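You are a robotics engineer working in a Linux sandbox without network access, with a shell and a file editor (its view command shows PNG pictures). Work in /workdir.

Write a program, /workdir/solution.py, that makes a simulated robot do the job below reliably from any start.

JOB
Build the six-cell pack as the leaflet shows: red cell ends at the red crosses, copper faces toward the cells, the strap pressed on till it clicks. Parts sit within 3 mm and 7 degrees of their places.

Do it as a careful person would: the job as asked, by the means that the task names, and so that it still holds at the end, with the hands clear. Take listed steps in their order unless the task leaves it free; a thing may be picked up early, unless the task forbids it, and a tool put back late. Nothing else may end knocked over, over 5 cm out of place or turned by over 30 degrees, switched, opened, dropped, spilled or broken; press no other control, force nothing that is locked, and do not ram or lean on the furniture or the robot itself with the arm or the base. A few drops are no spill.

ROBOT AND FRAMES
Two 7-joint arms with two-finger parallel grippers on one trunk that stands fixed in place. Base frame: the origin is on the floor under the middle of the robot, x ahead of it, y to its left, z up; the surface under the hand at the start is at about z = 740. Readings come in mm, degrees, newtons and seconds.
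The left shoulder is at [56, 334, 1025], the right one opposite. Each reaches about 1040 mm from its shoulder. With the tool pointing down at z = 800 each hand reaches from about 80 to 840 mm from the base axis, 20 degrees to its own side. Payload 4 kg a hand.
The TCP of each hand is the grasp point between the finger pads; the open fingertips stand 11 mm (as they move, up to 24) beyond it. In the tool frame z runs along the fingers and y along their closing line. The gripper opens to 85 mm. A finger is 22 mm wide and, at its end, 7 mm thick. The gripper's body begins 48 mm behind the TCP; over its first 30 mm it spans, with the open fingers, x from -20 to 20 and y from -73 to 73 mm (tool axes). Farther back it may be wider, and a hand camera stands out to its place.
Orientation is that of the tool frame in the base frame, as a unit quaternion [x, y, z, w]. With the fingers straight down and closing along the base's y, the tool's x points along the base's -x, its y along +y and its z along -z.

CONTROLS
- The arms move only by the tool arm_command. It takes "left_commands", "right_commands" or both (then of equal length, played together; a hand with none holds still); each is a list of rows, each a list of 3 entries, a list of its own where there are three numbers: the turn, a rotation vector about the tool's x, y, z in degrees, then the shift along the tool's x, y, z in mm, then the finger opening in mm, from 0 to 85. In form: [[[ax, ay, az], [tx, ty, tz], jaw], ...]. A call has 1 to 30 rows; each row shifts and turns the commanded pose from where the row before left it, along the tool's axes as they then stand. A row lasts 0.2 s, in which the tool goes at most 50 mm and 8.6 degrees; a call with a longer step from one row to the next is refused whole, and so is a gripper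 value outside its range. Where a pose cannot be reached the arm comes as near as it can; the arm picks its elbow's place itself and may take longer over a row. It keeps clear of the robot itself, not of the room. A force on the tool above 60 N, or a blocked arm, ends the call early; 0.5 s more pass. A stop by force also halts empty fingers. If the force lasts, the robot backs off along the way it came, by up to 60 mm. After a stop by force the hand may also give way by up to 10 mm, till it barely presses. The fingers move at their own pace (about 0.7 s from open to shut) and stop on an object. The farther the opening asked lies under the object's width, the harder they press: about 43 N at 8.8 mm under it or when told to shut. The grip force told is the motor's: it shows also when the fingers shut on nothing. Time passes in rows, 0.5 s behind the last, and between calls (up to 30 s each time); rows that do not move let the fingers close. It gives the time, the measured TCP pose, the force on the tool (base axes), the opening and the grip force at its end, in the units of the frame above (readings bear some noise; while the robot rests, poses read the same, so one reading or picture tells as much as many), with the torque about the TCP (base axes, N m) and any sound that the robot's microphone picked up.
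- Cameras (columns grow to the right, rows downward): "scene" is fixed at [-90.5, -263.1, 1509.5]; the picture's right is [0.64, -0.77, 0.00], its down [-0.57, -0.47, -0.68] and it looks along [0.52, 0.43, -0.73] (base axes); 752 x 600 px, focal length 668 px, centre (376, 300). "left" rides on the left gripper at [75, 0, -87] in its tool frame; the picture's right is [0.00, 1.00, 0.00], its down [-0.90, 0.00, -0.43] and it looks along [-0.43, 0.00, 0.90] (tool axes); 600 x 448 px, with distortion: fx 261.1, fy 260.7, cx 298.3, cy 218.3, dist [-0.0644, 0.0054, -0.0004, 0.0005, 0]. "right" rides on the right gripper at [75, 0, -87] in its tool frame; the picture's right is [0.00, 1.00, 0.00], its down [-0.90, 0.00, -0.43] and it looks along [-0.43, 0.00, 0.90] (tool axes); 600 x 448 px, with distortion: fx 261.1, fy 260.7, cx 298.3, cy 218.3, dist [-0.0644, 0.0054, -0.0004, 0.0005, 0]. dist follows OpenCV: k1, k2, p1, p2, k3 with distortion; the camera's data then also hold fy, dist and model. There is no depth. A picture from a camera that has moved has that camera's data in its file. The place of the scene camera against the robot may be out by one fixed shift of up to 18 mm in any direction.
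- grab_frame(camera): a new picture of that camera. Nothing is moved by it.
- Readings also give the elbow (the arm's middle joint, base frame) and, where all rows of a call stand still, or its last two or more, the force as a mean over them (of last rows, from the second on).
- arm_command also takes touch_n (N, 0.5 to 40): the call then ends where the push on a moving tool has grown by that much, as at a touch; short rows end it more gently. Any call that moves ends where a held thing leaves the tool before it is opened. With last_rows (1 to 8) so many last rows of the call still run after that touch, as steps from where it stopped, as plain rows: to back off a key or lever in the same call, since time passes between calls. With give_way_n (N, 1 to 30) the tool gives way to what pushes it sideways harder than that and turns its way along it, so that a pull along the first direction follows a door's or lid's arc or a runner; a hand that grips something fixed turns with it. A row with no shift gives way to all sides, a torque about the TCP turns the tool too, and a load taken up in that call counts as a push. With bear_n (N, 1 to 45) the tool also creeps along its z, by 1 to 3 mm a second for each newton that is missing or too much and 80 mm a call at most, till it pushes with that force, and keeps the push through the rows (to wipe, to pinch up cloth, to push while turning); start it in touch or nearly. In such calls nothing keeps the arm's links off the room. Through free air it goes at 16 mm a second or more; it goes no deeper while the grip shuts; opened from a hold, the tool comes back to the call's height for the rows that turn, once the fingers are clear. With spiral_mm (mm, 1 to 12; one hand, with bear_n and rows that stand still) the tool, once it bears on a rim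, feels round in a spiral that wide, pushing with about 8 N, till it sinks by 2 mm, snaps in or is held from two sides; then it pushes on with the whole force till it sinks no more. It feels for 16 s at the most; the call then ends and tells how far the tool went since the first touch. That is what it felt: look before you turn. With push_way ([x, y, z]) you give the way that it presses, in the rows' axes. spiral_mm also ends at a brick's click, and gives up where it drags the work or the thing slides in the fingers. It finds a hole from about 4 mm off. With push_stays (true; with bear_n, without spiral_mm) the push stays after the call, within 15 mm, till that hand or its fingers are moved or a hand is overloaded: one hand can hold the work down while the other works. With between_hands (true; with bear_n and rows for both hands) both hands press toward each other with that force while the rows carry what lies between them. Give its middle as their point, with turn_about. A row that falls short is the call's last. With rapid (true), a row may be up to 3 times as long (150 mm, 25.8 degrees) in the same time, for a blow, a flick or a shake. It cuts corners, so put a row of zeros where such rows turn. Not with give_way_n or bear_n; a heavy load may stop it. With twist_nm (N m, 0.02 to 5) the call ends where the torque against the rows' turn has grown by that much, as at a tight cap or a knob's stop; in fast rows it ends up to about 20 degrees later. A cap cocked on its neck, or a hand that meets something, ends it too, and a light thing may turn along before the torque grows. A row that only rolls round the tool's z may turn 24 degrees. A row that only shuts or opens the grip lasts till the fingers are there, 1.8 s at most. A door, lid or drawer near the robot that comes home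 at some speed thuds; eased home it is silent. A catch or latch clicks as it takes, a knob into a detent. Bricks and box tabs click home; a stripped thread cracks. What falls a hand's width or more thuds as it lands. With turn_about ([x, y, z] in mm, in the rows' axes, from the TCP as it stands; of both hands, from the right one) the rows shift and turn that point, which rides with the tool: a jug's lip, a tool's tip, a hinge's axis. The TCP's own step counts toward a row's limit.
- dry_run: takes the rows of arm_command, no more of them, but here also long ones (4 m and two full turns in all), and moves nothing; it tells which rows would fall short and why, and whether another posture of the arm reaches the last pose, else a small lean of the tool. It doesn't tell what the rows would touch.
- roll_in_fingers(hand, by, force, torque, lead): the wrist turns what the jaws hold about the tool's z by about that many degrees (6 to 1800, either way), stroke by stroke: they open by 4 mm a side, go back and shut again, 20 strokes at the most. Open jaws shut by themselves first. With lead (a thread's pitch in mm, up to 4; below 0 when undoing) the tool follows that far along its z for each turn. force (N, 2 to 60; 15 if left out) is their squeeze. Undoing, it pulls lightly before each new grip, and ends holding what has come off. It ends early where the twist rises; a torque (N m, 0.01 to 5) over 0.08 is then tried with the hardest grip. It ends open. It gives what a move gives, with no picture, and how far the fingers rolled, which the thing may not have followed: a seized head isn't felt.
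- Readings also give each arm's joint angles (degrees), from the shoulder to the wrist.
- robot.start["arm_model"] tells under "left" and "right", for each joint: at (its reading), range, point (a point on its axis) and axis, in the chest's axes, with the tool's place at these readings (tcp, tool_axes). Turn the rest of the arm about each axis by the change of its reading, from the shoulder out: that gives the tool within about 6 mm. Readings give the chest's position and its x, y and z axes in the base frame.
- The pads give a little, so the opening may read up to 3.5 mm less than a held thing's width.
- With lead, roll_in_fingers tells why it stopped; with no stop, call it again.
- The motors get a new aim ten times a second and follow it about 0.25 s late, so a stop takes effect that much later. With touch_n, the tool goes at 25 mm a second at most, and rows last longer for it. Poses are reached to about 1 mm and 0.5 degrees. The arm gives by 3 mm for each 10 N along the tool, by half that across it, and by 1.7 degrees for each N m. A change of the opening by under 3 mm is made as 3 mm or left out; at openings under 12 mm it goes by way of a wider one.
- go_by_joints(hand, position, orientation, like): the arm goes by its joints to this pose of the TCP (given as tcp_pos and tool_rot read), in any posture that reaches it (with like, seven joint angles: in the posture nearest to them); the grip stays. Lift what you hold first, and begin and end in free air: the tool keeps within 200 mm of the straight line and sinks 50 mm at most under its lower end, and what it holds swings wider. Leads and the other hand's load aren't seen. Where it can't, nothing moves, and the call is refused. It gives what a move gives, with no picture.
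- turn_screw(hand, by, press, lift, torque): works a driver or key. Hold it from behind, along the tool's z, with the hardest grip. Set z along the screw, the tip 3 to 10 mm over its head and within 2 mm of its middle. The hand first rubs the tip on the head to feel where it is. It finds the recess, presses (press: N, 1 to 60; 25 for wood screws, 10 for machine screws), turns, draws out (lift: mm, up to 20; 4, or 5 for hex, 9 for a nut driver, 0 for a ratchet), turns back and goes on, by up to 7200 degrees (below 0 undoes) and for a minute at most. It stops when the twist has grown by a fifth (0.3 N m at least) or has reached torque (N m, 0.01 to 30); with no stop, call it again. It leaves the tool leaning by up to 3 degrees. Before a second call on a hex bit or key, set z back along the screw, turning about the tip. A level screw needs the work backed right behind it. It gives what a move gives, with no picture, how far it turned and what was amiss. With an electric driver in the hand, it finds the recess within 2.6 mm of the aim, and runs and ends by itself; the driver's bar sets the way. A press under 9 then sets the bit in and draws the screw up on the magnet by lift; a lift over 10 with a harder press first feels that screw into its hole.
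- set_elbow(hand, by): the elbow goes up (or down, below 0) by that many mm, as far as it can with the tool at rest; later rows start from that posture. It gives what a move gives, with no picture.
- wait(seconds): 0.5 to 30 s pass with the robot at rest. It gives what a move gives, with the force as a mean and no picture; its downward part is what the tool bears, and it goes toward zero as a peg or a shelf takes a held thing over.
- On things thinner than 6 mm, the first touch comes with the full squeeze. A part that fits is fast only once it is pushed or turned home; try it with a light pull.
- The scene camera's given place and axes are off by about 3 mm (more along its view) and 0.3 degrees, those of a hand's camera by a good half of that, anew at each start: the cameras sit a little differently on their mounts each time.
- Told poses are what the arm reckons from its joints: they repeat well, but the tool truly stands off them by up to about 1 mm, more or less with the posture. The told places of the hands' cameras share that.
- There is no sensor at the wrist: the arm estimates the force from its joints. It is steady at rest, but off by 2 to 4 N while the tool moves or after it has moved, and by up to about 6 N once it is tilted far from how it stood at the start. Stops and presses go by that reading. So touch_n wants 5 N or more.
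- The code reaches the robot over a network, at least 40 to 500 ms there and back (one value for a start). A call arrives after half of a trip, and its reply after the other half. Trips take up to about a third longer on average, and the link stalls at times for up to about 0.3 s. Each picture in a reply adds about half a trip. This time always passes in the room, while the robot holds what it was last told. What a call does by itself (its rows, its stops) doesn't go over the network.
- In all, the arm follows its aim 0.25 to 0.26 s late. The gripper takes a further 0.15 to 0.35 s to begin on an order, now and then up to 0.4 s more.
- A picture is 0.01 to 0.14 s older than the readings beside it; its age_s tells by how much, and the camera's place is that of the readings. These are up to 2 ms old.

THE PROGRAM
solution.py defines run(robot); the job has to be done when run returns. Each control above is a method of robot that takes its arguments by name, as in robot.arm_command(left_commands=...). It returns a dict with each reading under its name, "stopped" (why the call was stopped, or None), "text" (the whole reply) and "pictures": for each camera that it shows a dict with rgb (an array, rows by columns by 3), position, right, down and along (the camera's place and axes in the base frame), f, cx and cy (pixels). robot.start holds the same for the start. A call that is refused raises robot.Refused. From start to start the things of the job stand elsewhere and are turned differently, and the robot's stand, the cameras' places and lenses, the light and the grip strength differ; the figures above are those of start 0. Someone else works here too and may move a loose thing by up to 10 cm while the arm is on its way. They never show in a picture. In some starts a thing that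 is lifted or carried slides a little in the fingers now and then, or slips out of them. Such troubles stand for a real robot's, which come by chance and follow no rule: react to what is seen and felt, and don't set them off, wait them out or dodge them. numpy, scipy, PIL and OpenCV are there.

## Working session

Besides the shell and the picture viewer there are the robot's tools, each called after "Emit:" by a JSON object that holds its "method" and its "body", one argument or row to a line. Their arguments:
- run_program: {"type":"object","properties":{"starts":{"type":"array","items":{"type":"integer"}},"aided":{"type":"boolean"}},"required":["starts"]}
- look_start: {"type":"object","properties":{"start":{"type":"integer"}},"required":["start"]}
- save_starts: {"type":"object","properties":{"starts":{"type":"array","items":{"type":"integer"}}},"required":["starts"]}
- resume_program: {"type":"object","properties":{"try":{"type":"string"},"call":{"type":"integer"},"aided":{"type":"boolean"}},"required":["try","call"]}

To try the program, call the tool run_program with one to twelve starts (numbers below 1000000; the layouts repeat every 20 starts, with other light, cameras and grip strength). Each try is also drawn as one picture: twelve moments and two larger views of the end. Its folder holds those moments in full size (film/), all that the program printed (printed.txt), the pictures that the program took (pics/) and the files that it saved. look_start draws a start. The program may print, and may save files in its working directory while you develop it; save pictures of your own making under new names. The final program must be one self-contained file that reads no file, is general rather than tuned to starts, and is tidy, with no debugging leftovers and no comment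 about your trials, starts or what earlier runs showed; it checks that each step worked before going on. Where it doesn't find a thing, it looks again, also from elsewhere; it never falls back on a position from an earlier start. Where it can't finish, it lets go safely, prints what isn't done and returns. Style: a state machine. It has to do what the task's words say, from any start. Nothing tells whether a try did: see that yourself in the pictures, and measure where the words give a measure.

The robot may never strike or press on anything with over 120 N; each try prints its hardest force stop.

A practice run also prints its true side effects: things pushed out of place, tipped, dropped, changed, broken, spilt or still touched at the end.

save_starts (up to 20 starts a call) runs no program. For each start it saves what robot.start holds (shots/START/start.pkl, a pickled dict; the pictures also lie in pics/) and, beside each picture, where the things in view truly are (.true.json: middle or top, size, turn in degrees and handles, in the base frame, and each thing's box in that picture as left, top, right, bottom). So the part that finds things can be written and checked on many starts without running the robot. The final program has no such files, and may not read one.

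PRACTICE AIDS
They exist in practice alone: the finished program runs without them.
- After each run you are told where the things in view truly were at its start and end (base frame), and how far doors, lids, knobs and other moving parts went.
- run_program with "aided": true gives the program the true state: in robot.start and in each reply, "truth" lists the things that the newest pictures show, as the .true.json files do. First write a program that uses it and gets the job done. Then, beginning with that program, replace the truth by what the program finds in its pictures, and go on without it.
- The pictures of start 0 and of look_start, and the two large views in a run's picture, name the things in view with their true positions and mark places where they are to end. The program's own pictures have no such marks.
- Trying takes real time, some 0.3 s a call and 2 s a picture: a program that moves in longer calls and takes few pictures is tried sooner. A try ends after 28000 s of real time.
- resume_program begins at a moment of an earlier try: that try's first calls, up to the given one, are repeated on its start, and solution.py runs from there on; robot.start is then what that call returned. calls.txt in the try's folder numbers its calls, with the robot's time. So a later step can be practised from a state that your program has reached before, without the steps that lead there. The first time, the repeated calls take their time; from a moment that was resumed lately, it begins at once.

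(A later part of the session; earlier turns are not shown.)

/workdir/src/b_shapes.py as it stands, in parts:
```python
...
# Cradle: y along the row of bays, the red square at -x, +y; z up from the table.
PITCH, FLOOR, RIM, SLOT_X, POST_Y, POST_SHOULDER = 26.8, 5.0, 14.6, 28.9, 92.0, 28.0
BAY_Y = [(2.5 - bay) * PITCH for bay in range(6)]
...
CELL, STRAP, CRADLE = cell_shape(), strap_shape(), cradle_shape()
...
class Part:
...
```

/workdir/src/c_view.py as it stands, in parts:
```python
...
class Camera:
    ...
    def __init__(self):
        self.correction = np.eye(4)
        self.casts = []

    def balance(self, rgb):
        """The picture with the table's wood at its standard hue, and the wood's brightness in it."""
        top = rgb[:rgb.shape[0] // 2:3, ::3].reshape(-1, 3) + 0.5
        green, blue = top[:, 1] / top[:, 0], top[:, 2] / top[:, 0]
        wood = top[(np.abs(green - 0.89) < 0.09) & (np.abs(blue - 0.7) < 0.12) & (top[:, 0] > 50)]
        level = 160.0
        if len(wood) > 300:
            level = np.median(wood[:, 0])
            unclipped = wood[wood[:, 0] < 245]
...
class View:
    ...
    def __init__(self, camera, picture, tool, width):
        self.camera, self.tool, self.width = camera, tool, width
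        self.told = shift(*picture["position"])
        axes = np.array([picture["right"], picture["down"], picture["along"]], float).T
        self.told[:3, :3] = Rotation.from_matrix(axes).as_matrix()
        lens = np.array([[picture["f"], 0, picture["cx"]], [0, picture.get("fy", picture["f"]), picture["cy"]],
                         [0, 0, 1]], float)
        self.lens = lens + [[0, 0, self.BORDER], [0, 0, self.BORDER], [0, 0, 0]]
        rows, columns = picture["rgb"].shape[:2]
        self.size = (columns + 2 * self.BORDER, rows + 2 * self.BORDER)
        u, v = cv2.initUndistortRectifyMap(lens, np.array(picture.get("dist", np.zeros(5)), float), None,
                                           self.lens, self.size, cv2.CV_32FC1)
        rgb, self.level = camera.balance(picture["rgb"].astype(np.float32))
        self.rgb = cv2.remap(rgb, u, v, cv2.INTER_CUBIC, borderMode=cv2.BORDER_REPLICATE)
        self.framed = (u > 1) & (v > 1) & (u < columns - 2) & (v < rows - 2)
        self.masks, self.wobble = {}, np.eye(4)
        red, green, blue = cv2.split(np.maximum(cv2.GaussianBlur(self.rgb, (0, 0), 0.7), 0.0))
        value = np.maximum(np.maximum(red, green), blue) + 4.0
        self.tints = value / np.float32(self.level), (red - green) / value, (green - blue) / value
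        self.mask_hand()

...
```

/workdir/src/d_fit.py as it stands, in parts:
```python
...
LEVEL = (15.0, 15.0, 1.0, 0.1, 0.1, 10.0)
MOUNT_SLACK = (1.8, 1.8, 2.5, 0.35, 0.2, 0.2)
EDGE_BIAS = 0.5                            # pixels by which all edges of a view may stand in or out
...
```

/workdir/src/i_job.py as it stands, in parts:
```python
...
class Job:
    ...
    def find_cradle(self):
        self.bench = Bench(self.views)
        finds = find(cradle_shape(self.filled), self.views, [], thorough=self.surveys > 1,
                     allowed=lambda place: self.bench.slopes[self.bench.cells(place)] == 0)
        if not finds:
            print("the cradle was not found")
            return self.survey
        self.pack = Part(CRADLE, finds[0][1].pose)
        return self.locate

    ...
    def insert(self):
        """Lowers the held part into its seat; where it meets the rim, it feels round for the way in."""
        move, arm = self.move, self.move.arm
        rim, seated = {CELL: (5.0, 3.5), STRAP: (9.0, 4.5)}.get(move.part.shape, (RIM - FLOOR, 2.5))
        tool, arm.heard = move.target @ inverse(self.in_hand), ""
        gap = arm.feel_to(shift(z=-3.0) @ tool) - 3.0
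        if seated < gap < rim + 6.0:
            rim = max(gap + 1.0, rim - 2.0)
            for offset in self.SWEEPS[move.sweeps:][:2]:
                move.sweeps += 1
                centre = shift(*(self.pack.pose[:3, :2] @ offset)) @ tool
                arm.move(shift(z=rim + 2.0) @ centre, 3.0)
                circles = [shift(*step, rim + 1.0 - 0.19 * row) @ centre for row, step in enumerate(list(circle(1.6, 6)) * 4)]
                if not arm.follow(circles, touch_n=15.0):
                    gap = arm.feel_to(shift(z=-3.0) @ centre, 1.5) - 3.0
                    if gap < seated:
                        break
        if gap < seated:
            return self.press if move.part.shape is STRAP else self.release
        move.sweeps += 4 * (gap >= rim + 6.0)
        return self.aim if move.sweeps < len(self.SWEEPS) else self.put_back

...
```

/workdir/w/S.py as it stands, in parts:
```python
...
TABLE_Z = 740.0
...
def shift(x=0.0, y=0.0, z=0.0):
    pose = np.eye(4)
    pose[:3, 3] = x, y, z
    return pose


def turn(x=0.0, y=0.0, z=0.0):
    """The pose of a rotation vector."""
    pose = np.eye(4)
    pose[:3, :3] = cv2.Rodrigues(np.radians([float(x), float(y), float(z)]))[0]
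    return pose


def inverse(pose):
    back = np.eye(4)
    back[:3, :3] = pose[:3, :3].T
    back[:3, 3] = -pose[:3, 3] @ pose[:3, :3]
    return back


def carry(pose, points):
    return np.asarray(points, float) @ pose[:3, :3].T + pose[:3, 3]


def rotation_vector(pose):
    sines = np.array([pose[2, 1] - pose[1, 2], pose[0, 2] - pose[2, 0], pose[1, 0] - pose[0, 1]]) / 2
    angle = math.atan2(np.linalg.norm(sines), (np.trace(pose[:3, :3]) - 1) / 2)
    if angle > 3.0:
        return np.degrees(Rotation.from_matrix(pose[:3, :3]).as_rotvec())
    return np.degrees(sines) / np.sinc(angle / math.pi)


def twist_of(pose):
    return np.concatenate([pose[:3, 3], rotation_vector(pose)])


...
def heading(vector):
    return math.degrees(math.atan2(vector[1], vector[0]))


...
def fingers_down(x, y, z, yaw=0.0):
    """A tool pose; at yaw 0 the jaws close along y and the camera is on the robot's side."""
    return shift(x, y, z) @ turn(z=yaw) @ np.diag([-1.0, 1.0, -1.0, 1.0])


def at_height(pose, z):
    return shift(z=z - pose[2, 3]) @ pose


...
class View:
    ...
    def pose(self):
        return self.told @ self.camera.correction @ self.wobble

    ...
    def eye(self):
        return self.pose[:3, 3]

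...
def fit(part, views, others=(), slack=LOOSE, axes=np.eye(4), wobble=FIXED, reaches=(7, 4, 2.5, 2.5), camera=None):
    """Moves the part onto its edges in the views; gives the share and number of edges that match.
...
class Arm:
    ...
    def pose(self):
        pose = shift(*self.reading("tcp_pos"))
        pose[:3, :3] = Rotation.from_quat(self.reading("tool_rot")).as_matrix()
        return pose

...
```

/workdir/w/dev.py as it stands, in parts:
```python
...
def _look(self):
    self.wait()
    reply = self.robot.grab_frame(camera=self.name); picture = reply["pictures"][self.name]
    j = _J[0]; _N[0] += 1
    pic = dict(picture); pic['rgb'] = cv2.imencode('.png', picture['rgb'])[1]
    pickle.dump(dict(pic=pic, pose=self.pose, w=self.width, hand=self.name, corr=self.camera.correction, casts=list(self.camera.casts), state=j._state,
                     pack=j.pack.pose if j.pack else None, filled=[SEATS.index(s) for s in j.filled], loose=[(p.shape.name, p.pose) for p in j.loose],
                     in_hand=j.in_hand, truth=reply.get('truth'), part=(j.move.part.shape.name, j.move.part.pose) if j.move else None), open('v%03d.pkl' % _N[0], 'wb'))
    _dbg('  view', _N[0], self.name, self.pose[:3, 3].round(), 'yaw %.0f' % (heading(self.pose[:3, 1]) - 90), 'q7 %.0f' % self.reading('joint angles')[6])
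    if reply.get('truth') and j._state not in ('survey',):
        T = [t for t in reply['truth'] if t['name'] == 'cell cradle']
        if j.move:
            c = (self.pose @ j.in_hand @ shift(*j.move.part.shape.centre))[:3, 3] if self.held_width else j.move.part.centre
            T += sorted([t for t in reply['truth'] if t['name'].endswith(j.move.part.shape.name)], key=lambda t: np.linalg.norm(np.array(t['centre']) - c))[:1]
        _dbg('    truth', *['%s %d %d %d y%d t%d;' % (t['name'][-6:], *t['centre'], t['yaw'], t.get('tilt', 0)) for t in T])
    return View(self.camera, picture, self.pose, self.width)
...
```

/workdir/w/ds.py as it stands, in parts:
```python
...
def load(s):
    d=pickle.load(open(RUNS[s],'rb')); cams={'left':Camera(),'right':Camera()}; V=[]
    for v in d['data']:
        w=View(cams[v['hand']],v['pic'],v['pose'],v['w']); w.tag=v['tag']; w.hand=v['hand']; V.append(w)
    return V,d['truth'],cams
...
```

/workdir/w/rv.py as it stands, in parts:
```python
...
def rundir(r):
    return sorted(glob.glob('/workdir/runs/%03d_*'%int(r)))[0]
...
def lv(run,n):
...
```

```bash
cd /workdir; cat w/rv.py; cat w/lg.sh
```

```text
"""python w/rv.py run n1 n2 ... : overlays of logged views"""
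import sys, pickle, glob
sys.path.insert(0,'/workdir/w')
from S import *
import S
SH={s.name:s for s in (CELL,STRAP,LINK,RED_TERMINAL,BLACK_TERMINAL)}
def rundir(r):
    return sorted(glob.glob('/workdir/runs/%03d_*'%int(r)))[0]
_cams={}
def lv(run,n):
    d=pickle.load(open('%s/v%03d.pkl'%(rundir(run),n),'rb'))
    pic=dict(d['pic']); pic['rgb']=cv2.imdecode(pic['rgb'],1)
    cam=Camera(); cam.correction=d['corr']; cam.casts=list(d['casts'])
    v=View(cam,pic,d['pose'],d['w']); v.d=d; v.raw=pic['rgb']; v.n=n
    v.filled=[SEATS[i] for i in d['filled']]
    v.pack=Part(cradle_shape(v.filled),d['pack']) if d['pack'] is not None else None
    v.loose=[Part(SH[n],p) for n,p in d['loose']]
    v.part=Part(SH[d['part'][0]],d['part'][1]) if d['part'] else None
    v.held=Part(v.part.shape,v.tool@d['in_hand']) if v.part and d['in_hand'] is not None and d['state'] in('insert','set_down','aim') else None
    return v
def draw(v,parts,centre=None,r=110,sc=3,reach=2.5,others=None):
    img=np.clip(v.rgb*170/v.level,0,255).astype(np.uint8)[...,::-1]
    c=v.project(np.array([centre]))[0] if centre is not None else np.array(v.size)/2
    x0,y0=(c-r).astype(int)
    M=np.array([[sc,0,-x0*sc+(sc-1)/2],[0,sc,-y0*sc+(sc-1)/2]],float)
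    out=cv2.warpAffine(img,M,(2*r*sc,2*r*sc),flags=cv2.INTER_CUBIC)
    T=lambda p:tuple(int(round(x)) for x in M@np.r_[p,1])
    for p in parts:
        pts,nr,px,found=measure_edges(v,p,[o for o in (others if others is not None else parts) if o is not p],reach)
        e=v.project(carry(p.pose,pts))
        for a,b,f in zip(e,px,found):
            if f: cv2.line(out,T(a),T(b),(255,255,0),1)
            cv2.circle(out,T(a),1,(0,255,0) if f else (255,0,255),-1)
    cv2.putText(out,'%d %s'%(v.n,v.d['state']),(5,20),0,0.6,(255,255,255),2)
    return out
def mont(ims,cols=3,name='/workdir/m.png'):
    while len(ims)%cols: ims.append(np.zeros_like(ims[0]))
    cv2.imwrite(name,np.vstack([np.hstack(ims[i:i+cols]) for i in range(0,len(ims),cols)]))
def main():
    ims=[]
    args=[a for a in sys.argv[2:] if not a.startswith('-')]
    full='-f' in sys.argv
    for n in map(int,args):
        v=lv(sys.argv[1],n)
        parts=[p for p in (v.pack,v.held or v.part) if p] if '-r' not in sys.argv else []
        cen=(v.held or v.part or v.pack).centre if not full else None
        ims.append(draw(v,parts,cen,*((250,1) if full else (84,3))))
    mont(ims,min(3,len(ims)))
def wire(v,lines,centre,rx,ry,sc,gain=1.0):
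    img=np.clip(255*(np.maximum(v.rgb,0)*gain/v.level*0.7)**0.7,0,255).astype(np.uint8)[...,::-1]
    c=v.project(np.array([centre]))[0]; x0,y0=(c-(rx,ry)).astype(int)
    M=np.array([[sc,0,-x0*sc],[0,sc,-y0*sc]],float)
    out=cv2.warpAffine(img,M,(2*rx*sc,2*ry*sc),flags=cv2.INTER_CUBIC)
    for pts,col in lines:
        for p in v.project(pts):
            cv2.circle(out,tuple(np.round(M@np.r_[p,1]).astype(int)),1,col,-1)
    return out
def seg(pose,a,b,d=2.0):
    a,b=np.array(a,float),np.array(b,float); return carry(pose,np.linspace(a,b,2+int(np.linalg.norm(b-a)/d)))
if __name__=='__main__': main()
# lg.sh rundir
sed 's/  */ /g; s/\[ /[/g; s/STATE //' /workdir/runs/$1/log.txt
```

```bash
cd /workdir; sed -i "s|    return sorted(glob.glob('/workdir/runs/%03d_\*'%int(r)))\[0\]|    return '/workdir/runs/'+r if isinstance(r,str) and '_' in r else sorted(glob.glob('/workdir/runs/%03d_*'%int(r)))[0]|" w/rv.py
cat > w/t1.py <<'E'
from rv import *
np.set_printoptions(suppress=True,precision=2,linewidth=170)
for run,ns in (('013_start6',(28,32,36,40,44,48,52,56,60)),('013_start0',(29,33,37,41,53,57))):
  for n in ns:
    v=lv(run,n); p=Part(CRADLE,v.pack.pose.copy())
    seated=[Part(s.shape,p.pose@s.pose) for s in v.filled]
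    r=fit(p,[v],seated+[v.held],(15,15,5,3,3,10))
    print(run,n,r,p.centre,'tilt',rotation_vector(p.pose@turn(z=-heading(p.pose[:3,0])))[:2],'tool',rotation_vector(v.tool@inverse(fingers_down(0,0,0,heading(v.tool[:3,1])-90)))[:2])
E
cd w; python t1.py; python rv.py 013_start6 28 32 36 -f
```

```text
013_start6 28 (np.float64(0.9951923076923077), 207) [609.27  40.7  756.85] tilt [ 0.62 -0.1 ] tool [-0.24  0.08]
013_start6 32 (np.float64(0.9609756097560975), 197) [610.94  38.99 757.28] tilt [-0.35  0.5 ] tool [0.   0.16]
013_start6 36 (np.float64(0.9442379182156134), 254) [611.89  36.22 756.66] tilt [0.36 0.16] tool [0. 0.]
013_start6 40 (np.float64(0.937799043062201), 196) [610.49  39.18 757.  ] tilt [-0.13  0.18] tool [0.33 0.32]
013_start6 44 (np.float64(0.934010152284264), 184) [609.86  38.16 757.79] tilt [ 0.72 -0.09] tool [0.49 0.16]
013_start6 48 (np.float64(0.9916666666666667), 119) [609.8   39.01 756.98] tilt [-0.58  0.27] tool [0.16 0.16]
013_start6 52 (np.float64(0.896640826873385), 347) [608.44  38.04 757.48] tilt [ 0.39 -0.45] tool [0.   0.34]
013_start6 56 (np.float64(0.9082969432314411), 416) [610.86  37.26 756.56] tilt [0.01 1.77] tool [0.12 0.23]
013_start6 60 (np.float64(0.8518518518518519), 276) [612.97  33.84 758.83] tilt [ 0.81 -0.15] tool [-0.11  0.34]
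013_start0 29 (np.float64(1.0), 200) [511.55 -10.75 759.31] tilt [ 0.36 -0.14] tool [-0.08  0.08]
013_start0 33 (np.float64(0.9563106796116505), 197) [511.41 -10.05 759.93] tilt [-0.42  0.19] tool [ 0.16 -0.  ]
013_start0 37 (np.float64(0.9497907949790795), 227) [511.19 -10.71 759.56] tilt [ 0.14 -0.  ] tool [0.24 0.08]
013_start0 41 (np.float64(0.9505494505494505), 173) [511.04  -9.89 759.33] tilt [-0.1  -0.31] tool [0.16 0.32]
013_start0 53 (np.float64(0.9733924611973392), 439) [510.68  -9.82 759.63] tilt [-0.41 -1.3 ] tool [-0.11  0.  ]
013_start0 57 (np.float64(0.9539170506912442), 414) [512.85 -11.42 757.62] tilt [-0.18 -2.25] tool [-0.    0.23]
```

View /workdir/m.png

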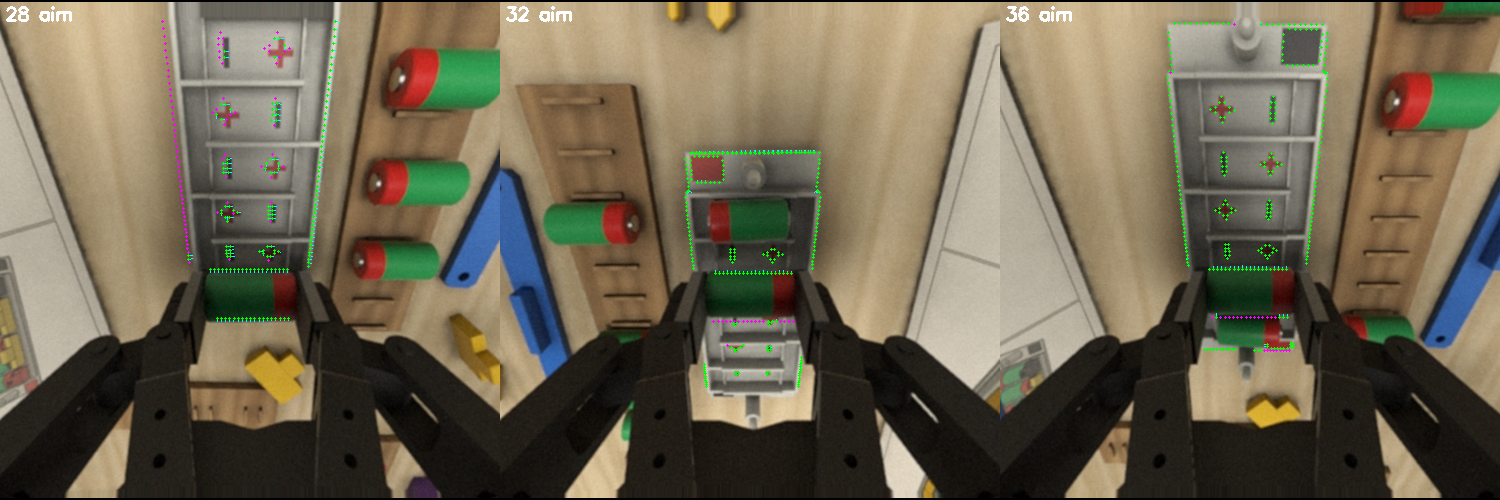

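```bash
cd /workdir/w; cat > t1.py <<'E'
from rv import *
np.set_printoptions(suppress=True,precision=2,linewidth=170)
for run,ns in (('013_start6',(16,17,18,19,20,21,22,23,24,25,26,27,28,29,32,33,36,52,56,60)),):
  for n in ns:
    v=lv(run,n); 
    T=[t for t in v.d['truth'] if 'cradle' in t['name']]
    if v.pack is None or not T: continue
    p=Part(CRADLE,v.pack.pose.copy())
    seated=[Part(s.shape,p.pose@s.pose) for s in v.filled]
    if n<28: v.camera.correction=lv(run,{'left':28,'right':60}[v.d['hand']]).camera.correction
    r=fit(p,[v],seated+([v.held] if v.held else []),(15,15,3,.1,.1,10))
    print(n,v.d['state'],v.d['hand'],v.tool[:3,3].round(),round(heading(v.tool[:3,1])-90),twist_of(inverse(v.tool)@v.told)[:3],'%.2f %d'%r,p.centre-T[0]['centre'])
E
python t1.py
```

```text
16 calibrate left [637.  86. 838.] 0 [ 76.32   1.15 -87.25] 0.89 463 [-2.34  1.25 -2.32]
17 calibrate left [597.  42. 828.] 0 [ 76.37   0.79 -88.08] 0.57 201 [-1.56  1.95 -2.6 ]
18 calibrate left [612.  72. 843.] 90 [ 74.08   1.21 -87.  ] 0.97 325 [-2.61  1.22 -2.35]
19 calibrate left [611.  12. 842.] -90 [ 75.85  -1.15 -87.39] 0.97 329 [-2.52  1.9  -2.07]
20 calibrate left [561.  42. 867.] -180 [ 73.72  -0.8  -87.35] 0.97 499 [-2.4   1.65 -2.59]
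21 calibrate right [634.  -4. 839.] 0 [ 75.12   0.13 -87.95] 0.75 390 [-0.25 -0.63  0.32]
22 calibrate right [594.  42. 829.] 0 [ 75.25   0.18 -87.64] 0.59 210 [-0.5  -0.74  0.12]
23 calibrate right [610.  71. 845.] 90 [ 75.05   0.4  -87.49] 0.98 322 [-0.74 -1.07  0.21]
24 calibrate right [610.  12. 845.] -90 [ 75.3   -0.17 -87.4 ] 0.97 329 [-0.85 -0.49  0.27]
25 calibrate right [559.  42. 870.] -180 [ 74.8   -0.13 -87.7 ] 0.96 366 [-0.69 -0.88 -0.03]
27 examine left [525. 137. 834.] -91 [ 75.98  -0.95 -87.33] 0.49 105 [ 0.4   0.49 -3.43]
28 aim left [612. 105. 808.] 90 [ 74.27   0.81 -87.38] 1.00 207 [-2.65  0.9  -2.01]
29 verify left [611. 105. 834.] 89 [ 74.29   0.99 -87.38] 0.88 239 [-2.33  1.09 -2.3 ]
32 aim left [611.  79. 805.] -91 [ 75.9   -0.95 -87.4 ] 0.94 193 [-2.12  1.92 -1.87]
33 verify left [615.  76. 834.] -91 [ 76.26  -1.5  -87.38] 0.89 320 [-2.37  1.51 -2.37]
36 aim left [611.  50. 807.] 89 [ 74.22   1.36 -87.2 ] 0.94 252 [-2.12  1.38 -2.28]
52 aim left [637.  39. 835.] 0 [ 76.44   1.09 -87.64] 0.92 353 [-2.34  1.4  -1.64]
56 aim left [582.  91. 834.] -181 [ 73.85  -0.91 -87.6 ] 0.91 357 [-2.7   1.18 -2.52]
60 aim right [638. -18. 835.] -1 [ 75.64  -0.08 -87.65] 0.86 277 [-0.15 -0.52  0.64]
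```

```bash
cd /workdir/w; cat > t1.py <<'E'
from rv import *
np.set_printoptions(suppress=True,precision=2,linewidth=170)
run='013_start6'
for n in list(range(1,36))+[60,64,86,87,94,95]:
    d=pickle.load(open('%s/v%03d.pkl'%(rundir(run),n),'rb')); p=d['pic']; tool=d['pose']
    R=np.array([p['right'],p['down'],p['along']]).T
    rel=np.eye(4); rel[:3,:3]=Rotation.from_matrix(tool[:3,:3].T@R).as_matrix()
    if n==1: r0=rel; print(p['position'],p['right'],p['down'],p.get('age_s'),tool)
    print(n,d['state'][:4],d['hand'][0],tool[:3,3].round(),round(heading(tool[:3,1])-90),np.array(p['position'])-carry(tool,(75,0,-87.5)),rotation_vector(inverse(r0)@rel))
E
python t1.py
```

```text
[ 458.  -426.7 1077.1] [0.57 0.82 0.  ] [ 0.74 -0.52  0.43] 0.107 [[  -0.82    0.57    0.    520.  ]
 [   0.57    0.82    0.   -469.8 ]
 [  -0.      0.     -1.    989.7 ]
 [   0.      0.      0.      1.  ]]
1 surv r [ 520. -470.  990.] -35 [-0.11  0.24  0.14] [0. 0. 0.]
2 surv r [ 561. -300.  990.] -15 [-0.1   0.34 -0.08] [ 0.05 -0.    0.06]
3 surv r [ 560. -130.  990.] 0 [-0.48  0.    0.25] [ 0.03 -0.    0.  ]
4 surv r [560.  40. 990.] 0 [-0.4  0.2  0.2] [ 0.09 -0.03  0.05]
5 surv r [340.  39. 990.] 0 [-0.3  0.4  0.2] [ 0.08 -0.04  0.03]
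6 surv r [ 340. -130.  990.] 0 [-0.58  0.2   0.05] [-0.01  0.    0.05]
7 surv r [ 350. -320.  990.] -20 [-0.35 -0.2   0.1 ] [ 0.09  0.01 -0.12]
8 surv l [520. 470. 988.] 35 [-1.27  1.04 -0.2 ] [ 0.08 -0.02  0.02]
9 surv l [559. 300. 989.] 15 [-1.41  1.07 -0.18] [-0.   -0.03 -0.05]
10 surv l [560. 130. 989.] 0 [-1.13  0.9  -0.05] [ 0.08 -0.04  0.01]
11 surv l [560. -40. 990.] 0 [-1.53  1.2  -0.15] [0.07 0.02 0.02]
12 surv l [340. -40. 989.] 0 [-1.33  1.27  0.05] [ 0.05 -0.06 -0.04]
13 surv l [340. 130. 989.] 0 [-1.3  1.   0.1] [-0.01 -0.    0.  ]
14 surv l [350. 320. 990.] 20 [-1.39  1.23 -0.1 ] [ 0.1  -0.01  0.04]
15 cali l [637.  -3. 838.] 0 [-1.23  1.03 -0.05] [ 0.02 -0.02  0.03]
16 cali l [637.  86. 838.] 0 [-1.33  1.15 -0.25] [ 0.09 -0.05  0.02]
17 cali l [597.  42. 828.] 0 [-1.48  0.78 -0.04] [-0.01  0.05  0.05]
18 cali l [612.  72. 843.] 90 [-1.21  0.92 -0.49] [-0.03  0.05  0.06]
19 cali l [611.  12. 842.] -90 [-1.15  0.85 -0.11] [ 0.02 -0.01 -0.03]
20 cali l [561.  42. 867.] -180 [-1.28  0.8  -0.15] [-0.08 -0.03 -0.05]
21 cali r [634.  -4. 839.] 0 [-0.13  0.12  0.45] [0.09 0.   0.  ]
22 cali r [594.  42. 829.] 0 [-0.29  0.18  0.02] [-0.03  0.   -0.06]
23 cali r [610.  71. 845.] 90 [-0.4  -0.05 -0.01] [-0.03 -0.01  0.  ]
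24 cali r [610.  12. 845.] -90 [-0.16  0.3  -0.1 ] [-0.01 -0.05  0.07]
25 cali r [559.  42. 870.] -180 [-0.2   0.13  0.2 ] [-0.02 -0.04  0.05]
26 exam l [455. 173. 859.] -91 [-1.13  1.2  -0.39] [-0.02 -0.07 -0.09]
27 exam l [525. 137. 834.] -91 [-0.93  1.   -0.19] [ 0.   -0.07 -0.06]
28 aim l [612. 105. 808.] 90 [-0.81  0.73 -0.12] [-0.06  0.12 -0.06]
29 veri l [611. 105. 834.] 89 [-0.98  0.72 -0.12] [-0.07  0.11 -0.04]
30 exam l [595.  79. 860.] -90 [-1.32  0.97 -0.27] [-0.05  0.01 -0.02]
31 exam l [525.  44. 835.] -90 [-1.34  1.32 -0.18] [ 0.06 -0.03 -0.13]
32 aim l [611.  79. 805.] -91 [-0.93  0.92 -0.1 ] [ 0.03 -0.11  0.04]
33 veri l [615.  76. 834.] -91 [-1.48  1.28 -0.12] [-0.06 -0.01 -0.06]
34 exam l [595.  32. 861.] -91 [-1.36  1.06 -0.05] [-0.05 -0.01 -0.04]
35 exam l [524.  -2. 837.] -91 [-1.26  0.96 -0.05] [-0.02  0.   -0.03]
60 aim r [638. -18. 835.] -1 [-0.64 -0.07  0.15] [0.03 0.01 0.  ]
64 aim r [644.  61. 836.] -1 [-0.35  0.28  0.  ] [ 0.07 -0.05 -0.02]
86 aim r [640. -31. 835.] -1 [-0.45 -0.15  0.3 ] [-0.    0.   -0.03]
87 aim r [644. -34. 837.] 0 [-0.55  0.03  0.1 ] [ 0.06 -0.01 -0.07]
94 aim r [586. 100. 837.] 1 [-0.46 -0.1   0.1 ] [-0.01  0.01 -0.02]
95 aim r [588. 100. 837.] 1 [-0.25  0.23  0.2 ] [ 0.11  0.   -0.02]
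```

```bash
cd /workdir; df -h . | tail -1; du -sh runs; python - <<'E'
import re
def sub(f,a,b):
    s=open(f).read(); assert s.count(a)==1,(f,a,s.count(a)); open(f,'w').write(s.replace(a,b))
sub('src/c_view.py','''        self.correction = np.eye(4)
        self.casts = []
''','''        self.correction = np.eye(4)
        self.lever, self.casts = None, []

    def place(self, picture, tool):
        """The camera's pose, tied rigidly to the tool's, so that errors of the arm's readings cancel."""
        pose = np.eye(4)
        pose[:3, :3] = Rotation.from_matrix(np.transpose([picture[axis] for axis in ("right", "down", "along")])).as_matrix()
        if self.lever is None:
            self.lever = (picture["position"] - tool[:3, 3]) @ pose[:3, :3]
        return shift(*tool[:3, 3]) @ pose @ shift(*self.lever)
''')
sub('src/c_view.py','''        self.told = shift(*picture["position"])
        axes = np.array([picture["right"], picture["down"], picture["along"]], float).T
        self.told[:3, :3] = Rotation.from_matrix(axes).as_matrix()
''','''        self.told = camera.place(picture, tool)
''')
sub('src/d_fit.py','MOUNT_SLACK = (1.8, 1.8, 2.5,','MOUNT_SLACK = (2.2, 2.2, 2.8,')
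sub('src/i_job.py','self.pack = Part(CRADLE, finds[0][1].pose)','self.pack = Part(CRADLE, at_height(finds[0][1].pose, TABLE_Z))')
sub('src/i_job.py','''            rim = max(gap + 1.0, rim - 2.0)
''','''            rim = gap + 1.0
''')
sub('src/i_job.py','{CELL: (5.0, 3.5),','{CELL: (5.0, 2.5),')
sub('src/b_shapes.py','26.8, 5.0, 14.6, 28.9, 92.0','26.8, 5.0, 14.6, 29.0, 92.0')
sub('w/dev.py',"corr=self.camera.correction,","corr=self.camera.correction, lever=self.camera.lever,")
sub('w/rv.py',"cam.casts=list(d['casts'])","cam.casts=list(d['casts']); cam.lever=d.get('lever')")
E
bash build.sh w/dev.py; python w/lint.py
```

```text
/dev/vda        252G  2.5G   79G   4% /
1.1G	runs
undefined {}
attr? {}
unused []
long [357, 417, 722, 1125, 1383, 1483, 1499, 1532, 1555, 1762] lines 1871
```

Emit:
{"method": "run_program", "body": {
  "starts": [22,23,24,25,27,28,29,30,31,32],
  "aided": true
}}

```text
start 22: the simulator could not run this start; take another

start 23: the simulator could not run this start; take another

start 24: the program ran to its end; ended at 919 s after 489 calls; force stops 0; side effects: none; picture: runs/014_start24/film.png
truly, at the start (base frame, mm): green cell middle [412.0, 156.0, 759.0], turned -91.0 degrees; green cell middle [411.0, 110.0, 759.0], turned -91.0 degrees; green cell middle [411.0, 64.0, 759.0], turned -91.0 degrees; green cell middle [410.0, 18.0, 759.0], turned -91.0 degrees; green cell middle [409.0, -28.0, 759.0], turned -91.0 degrees; green cell middle [408.0, -70.0, 759.0], turned -91.0 degrees; cell link middle [327.0, 264.0, 766.0], turned -144.0 degrees; cell link middle [424.0, 272.0, 766.0], turned 176.0 degrees; cell link middle [488.0, 167.0, 758.0], turned 175.0 degrees; cell link middle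 [555.0, 244.0, 758.0], turned -20.0 degrees; cell link middle [519.0, -239.0, 758.0], turned 165.0 degrees; red terminal middle [375.0, -236.0, 759.0], turned 45.0 degrees; black terminal middle [282.0, -137.0, 759.0], turned 175.0 degrees; cell strap middle [290.0, 31.0, 749.0], turned -102.0 degrees; tall blue damper stay middle [550.0, 341.0, 774.0], turned -90.0 degrees; short red damper stay middle [550.0, 397.0, 767.0], turned -90.0 degrees
truly, at the end (base frame, mm): green cell middle [515.0, -25.0, 756.0], turned -90.0 degrees; green cell middle [514.0, 109.0, 756.0], turned 91.0 degrees; green cell middle [515.0, 82.0, 756.0], turned -89.0 degrees; green cell middle [515.0, 55.0, 756.0], turned 91.0 degrees; green cell middle [515.0, 29.0, 756.0], turned -89.0 degrees; green cell middle [515.0, 1.0, 756.0], turned 91.0 degrees; cell link middle [488.0, 14.0, 763.0], turned -89.0 degrees; cell link middle [543.0, -12.0, 763.0], turned 90.0 degrees; cell link middle [487.0, 69.0, 763.0], turned -89.0 degrees; cell link middle [542.0, 96.0, 763.0], turned 91.0 degrees; cell link middle [543.0, 42.0, 763.0], turned 91.0 degrees; red terminal middle [486.0, 109.0, 764.0], turned -89.0 degrees; black terminal middle [488.0, -26.0, 764.0], turned -89.0 degrees; cell strap middle [515.0, 42.0, 778.0], turned -89.0 degrees; white lamp lens middle [358.0, -501.0, 746.0], turned -90.0 degrees; yellow lamp lens middle [358.0, -429.0, 746.0], turned -90.0 degrees
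1 of 14: cell seated
2 of 14: cell seated
3 of 14: cell seated
4 of 14: cell seated
5 of 14: cell seated
6 of 14: cell seated
7 of 14: link seated
8 of 14: link seated
9 of 14: link seated
10 of 14: link seated
11 of 14: link seated
the black terminal is not seen in its seat
13 of 14: red terminal seated
14 of 14: strap seated
the pack is built
[ 918.9 c101] end pictures 89 troubles 0 moves 14

start 25: the simulator could not run this start; take another

start 27: the program ran to its end; ended at 142 s after 67 calls; force stops 0; side effects: none; picture: runs/014_start27/film.png
truly, at the start (base frame, mm): green cell middle [454.0, 141.0, 759.0], turned -84.0 degrees; green cell middle [459.0, 96.0, 759.0], turned -84.0 degrees; green cell middle [464.0, 50.0, 759.0], turned -84.0 degrees; green cell middle [468.0, 4.0, 759.0], turned -84.0 degrees; green cell middle [473.0, -42.0, 759.0], turned -84.0 degrees; green cell middle [477.0, -84.0, 759.0], turned -84.0 degrees; cell link middle [454.0, 180.0, 750.0], turned -2.0 degrees; cell link middle [377.0, 118.0, 758.0], turned -5.0 degrees; cell link middle [505.0, 272.0, 763.0], turned -103.0 degrees; cell link middle [412.0, 251.0, 766.0], turned -122.0 degrees; cell link middle [592.0, -224.0, 745.0], turned -173.0 degrees; red terminal middle [603.0, -277.0, 759.0], turned -142.0 degrees; black terminal middle [462.0, -231.0, 759.0], turned 171.0 degrees; cell strap middle [333.0, -92.0, 749.0], turned 83.0 degrees; terminal board middle [532.0, -161.0, 746.0], turned -88.0 degrees; body post middle [488.0, 339.0, 778.0], turned -90.0 degrees
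truly, at the end (base frame, mm): green cell middle [454.0, 141.0, 759.0], turned -84.0 degrees; green cell middle [459.0, 96.0, 759.0], turned -84.0 degrees; green cell middle [464.0, 50.0, 759.0], turned -84.0 degrees; green cell middle [468.0, 4.0, 759.0], turned -84.0 degrees; green cell middle [473.0, -42.0, 759.0], turned -84.0 degrees; green cell middle [477.0, -84.0, 759.0], turned -84.0 degrees; cell link middle [454.0, 180.0, 750.0], turned -2.0 degrees; cell link middle [377.0, 118.0, 758.0], turned -5.0 degrees; cell link middle [505.0, 272.0, 763.0], turned -103.0 degrees; cell link middle [412.0, 251.0, 766.0], turned -122.0 degrees; cell link middle [592.0, -224.0, 745.0], turned -173.0 degrees; red terminal middle [603.0, -277.0, 759.0], turned -142.0 degrees; black terminal middle [462.0, -231.0, 759.0], turned 171.0 degrees; cell strap middle [333.0, -92.0, 749.0], turned 83.0 degrees; buffer brace middle [328.0, 575.0, 748.0], turned 0.0 degrees; pack strap middle [388.0, 553.0, 749.0], turned -90.0 degrees
survey: the left hand fell short
survey: the left hand fell short
survey: the left hand fell short
not done: cell, cell, cell, cell, cell, cell, link, link, link, link, link, black terminal, red terminal, strap
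[ 141.6 c51] end pictures 16 troubles 3 moves 0

start 28: the simulator could not run this start; take another

start 29: the program ran to its end; ended at 1253 s after 665 calls; force stops 0; side effects: none; picture: runs/014_start29/film.png
truly, at the start (base frame, mm): green cell middle [383.0, 105.0, 759.0], turned -88.0 degrees; green cell middle [385.0, 59.0, 759.0], turned -88.0 degrees; green cell middle [386.0, 13.0, 759.0], turned -88.0 degrees; green cell middle [388.0, -33.0, 759.0], turned -88.0 degrees; green cell middle [390.0, -79.0, 759.0], turned -88.0 degrees; green cell middle [391.0, -121.0, 759.0], turned -88.0 degrees; cell link middle [286.0, 139.0, 758.0], turned 109.0 degrees; cell link middle [435.0, 207.0, 766.0], turned 96.0 degrees; cell link middle [263.0, 64.0, 758.0], turned -22.0 degrees; cell link middle [672.0, 257.0, 758.0], turned 77.0 degrees; cell link middle [310.0, -230.0, 758.0], turned 46.0 degrees; red terminal middle [373.0, -189.0, 759.0], turned 16.0 degrees; black terminal middle [564.0, -219.0, 759.0], turned 110.0 degrees; cell strap middle [325.0, -10.0, 749.0], turned -90.0 degrees; tall blue damper stay middle [550.0, 291.0, 774.0], turned -90.0 degrees; aerial tube middle [486.0, 289.0, 797.0], turned -90.0 degrees
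truly, at the end (base frame, mm): green cell middle [527.0, -81.0, 756.0], turned -88.0 degrees; green cell middle [521.0, 53.0, 756.0], turned 93.0 degrees; green cell middle [522.0, 27.0, 756.0], turned -88.0 degrees; green cell middle [524.0, 0.0, 756.0], turned 93.0 degrees; green cell middle [525.0, -26.0, 756.0], turned -88.0 degrees; green cell middle [525.0, -54.0, 756.0], turned 92.0 degrees; cell link middle [550.0, 41.0, 763.0], turned 93.0 degrees; cell link middle [498.0, -41.0, 763.0], turned -88.0 degrees; cell link middle [552.0, -12.0, 763.0], turned 92.0 degrees; cell link middle [495.0, 13.0, 763.0], turned -88.0 degrees; cell link middle [554.0, -65.0, 763.0], turned 92.0 degrees; red terminal middle [494.0, 53.0, 764.0], turned -88.0 degrees; black terminal middle [499.0, -82.0, 764.0], turned -88.0 degrees; cell strap middle [524.0, -13.0, 778.0], turned 92.0 degrees; white lamp lens middle [358.0, -551.0, 746.0], turned -90.0 degrees; yellow lamp lens middle [358.0, -479.0, 746.0], turned -90.0 degrees
1 of 14: cell seated
2 of 14: cell seated
3 of 14: cell seated
4 of 14: cell seated
5 of 14: cell seated
6 of 14: cell seated
7 of 14: link seated
8 of 14: link seated
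aim: the part left the fingers
9 of 14: link seated
10 of 14: link seated
set_down: the part left the fingers
11 of 14: link seated
the black terminal is not seen in its seat
13 of 14: red terminal seated
a black terminal shows badly in its seat, but lies nowhere else
14 of 14: strap seated
the pack is built
[1252.7 c114] end pictures 112 troubles 2 moves 19

start 30: the simulator could not run this start; take another

start 31: the program ran to its end; ended at 1085 s after 580 calls; force stops 0; side effects: none; picture: runs/014_start31/film.png
truly, at the start (base frame, mm): green cell middle [393.0, 56.0, 759.0], turned -84.0 degrees; green cell middle [398.0, 11.0, 759.0], turned -84.0 degrees; green cell middle [403.0, -35.0, 759.0], turned -84.0 degrees; green cell middle [408.0, -81.0, 759.0], turned -84.0 degrees; green cell middle [413.0, -126.0, 759.0], turned -84.0 degrees; green cell middle [418.0, -168.0, 759.0], turned -84.0 degrees; cell link middle [377.0, 110.0, 764.0], turned -24.0 degrees; cell link middle [439.0, 151.0, 766.0], turned 9.0 degrees; cell link middle [323.0, 140.0, 758.0], turned -64.0 degrees; cell link middle [661.0, 202.0, 758.0], turned 91.0 degrees; cell link middle [544.0, -352.0, 758.0], turned -107.0 degrees; red terminal middle [305.0, -302.0, 759.0], turned -8.0 degrees; black terminal middle [278.0, 23.0, 759.0], turned 49.0 degrees; cell strap middle [308.0, -132.0, 749.0], turned -96.0 degrees; short red damper stay middle [550.0, 297.0, 767.0], turned -90.0 degrees; tall blue damper stay middle [550.0, 241.0, 774.0], turned -90.0 degrees
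truly, at the end (base frame, mm): green cell middle [520.0, -25.0, 756.0], turned -90.0 degrees; green cell middle [520.0, 2.0, 756.0], turned 90.0 degrees; green cell middle [520.0, -52.0, 756.0], turned 90.0 degrees; green cell middle [520.0, -78.0, 756.0], turned -91.0 degrees; green cell middle [520.0, -105.0, 756.0], turned 91.0 degrees; green cell middle [521.0, -131.0, 756.0], turned -90.0 degrees; cell link middle [548.0, -65.0, 763.0], turned 90.0 degrees; cell link middle [492.0, -38.0, 763.0], turned -90.0 degrees; cell link middle [547.0, -11.0, 763.0], turned 91.0 degrees; cell link middle [492.0, -92.0, 763.0], turned -90.0 degrees; cell link middle [548.0, -118.0, 763.0], turned 90.0 degrees; red terminal middle [492.0, 2.0, 764.0], turned -89.0 degrees; black terminal middle [493.0, -132.0, 764.0], turned -90.0 degrees; cell strap middle [520.0, -65.0, 778.0], turned 90.0 degrees; yellow lamp lens middle [358.0, -529.0, 746.0], turned -90.0 degrees; pack strap middle [338.0, 453.0, 749.0], turned -90.0 degrees
1 of 14: cell seated
2 of 14: cell seated
3 of 14: cell seated
4 of 14: cell seated
5 of 14: cell seated
6 of 14: cell seated
7 of 14: link seated
8 of 14: link seated
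9 of 14: link seated
10 of 14: link seated
11 of 14: link seated
the black terminal is not seen in its seat
13 of 14: red terminal seated
14 of 14: strap seated
the pack is built
[1084.8 c111] end pictures 116 troubles 0 moves 27

start 32: the simulator could not run this start; take another
```

```bash
cd /workdir; ls runs | tail -12; for d in runs/014_*; do echo $d $(ls $d | wc -l) $(tail -c 200 $d/log.txt 2>/dev/null | tail -1); done; dmesg 2>/dev/null | tail -5; free -m
```

```text
013_start0
013_start6
014_start22
014_start23
014_start24
014_start25
014_start27
014_start28
014_start29
014_start30
014_start31
014_start32
runs/014_start22 18 [ 85.7] STATE locate
runs/014_start23 18 [ 90.5] STATE locate
runs/014_start24 96 [ 906.6] STATE finish
runs/014_start25 18 [ 78.1] find red terminal [('0.94', [653, -81, 761]), ('0.40', [657, 446, 773]), ('0.38', [494, 451, 752]), ('0.38', [490, 389, 762])]
runs/014_start27 23 [ 129.4] STATE finish
runs/014_start28 18 [ 82.0] view 14 left [350. 320. 990.] yaw 20 q7 158
runs/014_start29 119 [1240.5] STATE finish
runs/014_start30 18 [ 77.1] find strap [('1.00', [367, -35, 750])]
runs/014_start31 123 [1072.3] STATE finish
runs/014_start32 17 [ 81.8] view 13 left [340. 130. 989.] yaw 0 q7 137
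               total        used        free      shared  buff/cache   available
Mem:            3984         286        3794          13          56        3698
Swap:              0           0           0
```

```bash
cd /workdir; python w/ins.py 014_start24 014_start29 014_start31 | cut -c1-200; python w/bias.py 014_start24 014_start29 014_start31
```

```text
== 014_start24
 <survey> <find_cradle> <locate> <calibrate> <locate>
147 cell t1 r g0 c7 s0 ex0.91 | held 0.95/38 [0.5 0. 0. ] C1.00 gap1.1 C0.97[0.1 0.5 -0. ] sits 0.67/24 f1.00
200 cell t1 r g0 c4 s1 ex0.91 | held 0.88/35 [0.2 -0. 0. ] C0.95 gap0.0 C0.93[-0.2 0.2 0.2] sits 0.81/29 f1.00
239 cell t2 r g0 c4 s2 ex0.91 | held 1.00/25 [-0.1 -0. 0. ] C0.95 gap-0.5 C0.97[-0. 0.1 -0.3] sits 0.88/14 f1.00
280 cell t3 r g0 c3 s3 ex0.94 | held 0.88/35 [-0. 0. 0.] C0.94 gap-0.7 C0.95[0.3 -0. -0.3] sits 0.85/29 f1.00
318 cell t2 r g0 c0 s4 ex0.90 | held 0.96/24 [0.1 -0. 0. ] C0.98 gap-0.2 C0.90[-0.1 0.1 0.2] sits 0.88/14 f1.00
357 cell t1 r g0 c5 s5 ex0.92 | held 1.00/40 [-0.5 0. -0. ] C1.00 gap-0.5 C0.95[-0.1 1. -0.3] sits 0.92/33 f1.00
399 link t0 r g0 c4 s6 ex0.99 | held 0.95/53 [-0. -0. 0.] C0.96 gap1.2 C0.94[0.3 -0. -0. ] sits 0.92/44 f0.99
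452 link t1 l g0 c12 s7 ex0.99 | held 0.98/55 [0.3 0.3 0. ] C0.95 gap0.8 C0.94[0.3 -0.1 0.3] sits 0.92/36 f0.99
512 link t1 l g0 c1 s8 ex0.97 | held 0.95/53 [-0. 0.2 0. ] C0.93 gap8.6 gap0.3 C0.93[1.4 -0.3 -0.1] sits 0.97/37 f0.99
565 link t0 l g1 c3 s9 ex0.98 | held 0.84/21 [0.1 0.1 0. ] C0.93 gap8.0 gap-0.3 C0.75[0.4 -0.8 -0.3] sits 0.82/41 f0.96
632 link t1 r g1 c20 s10 ex0.97 | held 0.83/20 [0.1 -0.1 0. ] C0.94 gap2.6 gap0.1 C0.85[-0.1 0.1 -0. ] sits 0.79/31 f0.97
703 blac t0 l g1 c10 s11 ex1.00 | held 0.73/19 [0.3 0.1 0. ] C0.95 gap0.3 C0.85[0.2 0.2 0.1] sits 0.00/0 f9.00 NO <search>
776 red t0 r g1 c15 s12 ex0.98 | held 1.00/24 [0.3 0. 0. ] C0.90 gap1.1 C0.79[0.1 0.1 0. ] sits 0.60/25 f1.00 <inspect>
855 stra t0 r g0 c0 s13 ex1.00 | held 1.00/134 [0.3 0.1 -0.1] C0.86 gap3.6 heard: snap C0.80[1.2 1.2 0.2] sits 0.94/171 f1.00 <finish>
== 014_start29
 <survey> <find_cradle> <locate> <calibrate> <locate>
157 cell t0 r g0 c4 s0 ex0.89 | held 0.93/38 [0.1 -0.2 -0. ] C1.00 gap0.7 C0.96[-0.3 0.1 -0.1] sits 0.81/29 f1.00
211 cell t0 r g0 c3 s1 ex0.94 | held 0.93/37 [-0.3 0. -0. ] C0.94 gap0.0 C0.96[-0.2 0.5 -0.3] sits 0.82/28 f1.00
251 cell t0 r g0 c3 s2 ex0.91 | held 0.92/23 [-0.2 -0. 0. ] C0.96 gap-0.9 C0.97[0.1 -0.6 -0.2] sits 0.81/13 f1.00
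291 cell t1 r g0 c3 s3 ex0.91 | held 0.80/32 [0. 0. -0.] C0.96 gap-1.2 C0.94[-0. 0.3 0.2] sits 0.88/30 f1.00
331 cell t1 r g0 c3 s4 ex0.92 | held 1.00/25 [-0. -0. 0.] C0.97 gap-0.5 C0.94[0.1 0.2 -0.1] sits 0.75/12 f1.00
369 cell t1 r g0 c3 s5 ex0.90 | held 1.00/40 [-0. -0. -0.] C1.00 gap-1.1 C0.92[-0.1 0.9 -0.1] sits 0.72/26 f1.00
408 link t1 r g0 c0 s6 ex0.95 | held 0.96/53 [0.3 0.2 0. ] C0.98 gap8.7 gap0.8 C0.94[1.4 0. -0.3] sits 0.98/47 f0.96
457 link t1 r g0 c5 s7 ex0.98 | held 0.96/53 [0.1 0.2 0. ] C0.94 gap8.7 gap0.3 C0.97[1.3 -0.5 -0.2] sits 0.95/36 f0.98
507 link t0 r g0 c14 s8 ex0.86 !!aim the part left the fingers <recover> <search>
541 link t1 l g0 c30 s8 ex0.95 | held 0.86/48 [1.8 0.2 0. ] C0.96 gap14.0 gap3.8 gap3.8 | held 0.84/47 [-0.1 0.1 0. ] C0.96 gap12.8 gap13.9 gap4.1 | held 0.79/45 [0.2 0. 0. ] C0.97 gap13.3 gap6.1 gap3
729 link t0 l g0 c9 s8 ex0.98 | held 0.95/53 [-0. 0.2 0. ] C0.95 gap8.9 gap0.3 C0.95[1.1 -1.1 -0.2] sits 0.93/37 f0.98
776 link t1 l g1 c74 s9 ex0.99 | held 0.80/20 [-0.2 0.2 0. ] C0.94 gap-0.1 C0.87[-0.2 -0.2 -0.1] sits 0.79/38 f0.99
828 link t89 l g10 c105 STOP ex0.94 <set_down> !!set_down the part left the fingers <recover> <search>
883 stra t0 r g0 c38 STOP ex0.97 <set_down> | held 0.86/115 [0.7 0.2 -0.1]
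936 link t93 l g7 c69 STOP ex0.96 <set_down> | held 1.00/51 [0.5 0.1 -0. ]
996 link t0 l g1 c0 s10 ex0.99 | held 0.77/20 [-0.1 0.2 0. ] C0.97 gap0.9 C0.89[0.6 -0.1 0.2] sits 0.74/29 f1.00
1036 blac t1 r g1 c10 s11 ex0.90 | held 0.85/22 [0.5 0.1 0. ] C0.94 gap3.7 gap1.1 C0.73[1.1 -0.2 0.4] sits 0.02/1 f9.00 NO <search>
1120 red t1 r g1 c0 s12 ex0.99 | held 0.92/24 [0.1 0. 0. ] C0.96 gap0.4 C0.83[0.8 -0.1 0.2] sits 0.63/26 f0.98 <inspect>
1191 stra t0 r g0 c0 s13 ex0.99 | held 0.99/132 [0.7 0.2 0.2] C0.94 gap3.9 heard: snap C0.88[1.7 0.7 -0.3] sits 0.85/157 f1.00 <finish>
== 014_start31
 <survey> <find_cradle> <locate> <calibrate> <locate>
166 cell t1 r g0 c0 s0 ex0.93 | held 1.00/40 [0.2 0. -0. ] C1.00 gap-1.0 C0.96[-0.2 -0.4 -0.3] sits 0.77/27 f1.00
218 cell t0 r g0 c0 s1 ex0.92 | held 0.80/32 [-0.1 0. 0. ] C0.99 gap2.0 C0.95[-0.3 -0.4 -0.3] sits 0.83/30 f1.00
260 cell t1 r g0 c3 s2 ex0.89 | held 1.00/25 [-0.3 0. 0. ] C0.96 gap-1.3 C0.97[-0. -0.2 -0.4] sits 0.62/10 f1.00
302 cell t2 r g0 c0 s3 ex0.89 | held 0.93/37 [-0.3 -0. -0. ] C0.97 gap-0.7 C0.96[-0.1 0.3 -0.2] sits 0.83/30 f1.00
342 cell t2 r g0 c3 s4 ex0.94 | held 0.92/23 [-0.4 -0. 0. ] C0.97 gap-0.4 C0.93[-0.1 -0.2 0. ] sits 0.81/13 f1.00
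382 cell t1 r g0 c0 s5 ex0.94 | held 1.00/40 [-0. -0. -0.] C0.99 gap-0.1 C0.94[-0.1 0.8 -0.2] sits 0.86/31 f1.00
423 link t15 r g0 c4 s6 ex0.99 | held 0.98/55 [0.4 -0.1 0. ] C0.97 gap9.0 gap0.6 C0.97[1.1 -0.1 -0.1] sits 0.92/44 f0.98
476 link t1 r g0 c0 s7 ex0.99 | held 0.95/53 [0.1 -0.1 0. ] C0.96 gap8.8 gap0.4 C0.95[1.1 -0.5 0.1] sits 0.95/36 f0.99
530 link t0 r g0 c9 s8 ex1.00 | held 0.95/53 [0. -0. 0.] C0.97 gap8.2 gap0.5 C0.95[1.2 -0.3 -0. ] sits 0.87/34 f0.97
587 link t1 r g1 c5 s9 ex0.99
601 link t0 r g1 c5 s9 ex0.94
613 link t0 r g1 c5 s9 ex0.98
625 link t0 r g1 c5 s9 ex0.92
636 link t0 r g1 c5 s9 ex0.98
648 link t0 r g1 c5 s9 ex0.94
659 link t0 r g1 c5 s9 ex0.99
671 link t0 r g1 c5 s9 ex0.91
683 link t0 r g1 c5 s9 ex0.99
694 link t0 r g1 c5 s9 ex0.93
705 link t0 r g1 c5 s9 ex0.99
717 link t0 r g1 c5 s9 ex0.96
728 link t0 r g1 c5 s9 ex0.99 | held 0.79/19 [0.2 0.1 0. ] C0.96 gap8.1 gap2.6 gap0.4 C0.87[1.4 -1. -0.3] sits 0.79/38 f1.00
798 link t1 l g3 c67 STOP ex0.95 <set_down> | held 1.00/34 [-0.3 0.1 -0. ]
849 link t0 l g1 c2 s10 ex0.99 | held 0.81/22 [0.1 0.3 0. ] C0.94 gap0.5 C0.85[0.4 0.2 -0. ] sits 0.78/32 f1.00
892 blac t1 l g1 c8 s11 ex1.00 | held 0.71/20 [0.7 0. 0. ] C0.93 gap4.0 gap1.4 C0.81[1.4 -0.1 -0.3] sits 0.00/0 f9.00 NO <search>
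960 red t1 l g1 c19 s12 ex0.99 | held 0.92/24 [0.1 0. 0. ] C0.90 gap-0.6 C0.83[-0.4 -0.1 -0.2] sits 0.48/21 f0.99 <inspect>
1020 stra t0 l g0 c3 s13 ex1.00 | held 0.94/140 [0.3 0.1 -0. ] C0.93 gap3.4 heard: snap C0.84[1.7 -1.3 -0. ] sits 0.95/172 f1.00 <finish>
cell 18 mean [ -0.4  -0.0  -0.4  -0.1] sd [  0.7   0.2   0.4   0.2]
link 19 mean [  0.6   0.1   1.3   0.2] sd [  1.0   0.4   1.6   0.4]
black 3 mean [  0.9   0.2   0.7   0.5] sd [  0.8   0.3   0.4   0.2]
red 3 mean [  0.8   0.6   0.8   0.2] sd [  0.1   0.3   0.6   0.1]
strap 3 mean [  0.4   0.6   1.8   0.4] sd [  0.2   0.2   0.2   0.2]
```

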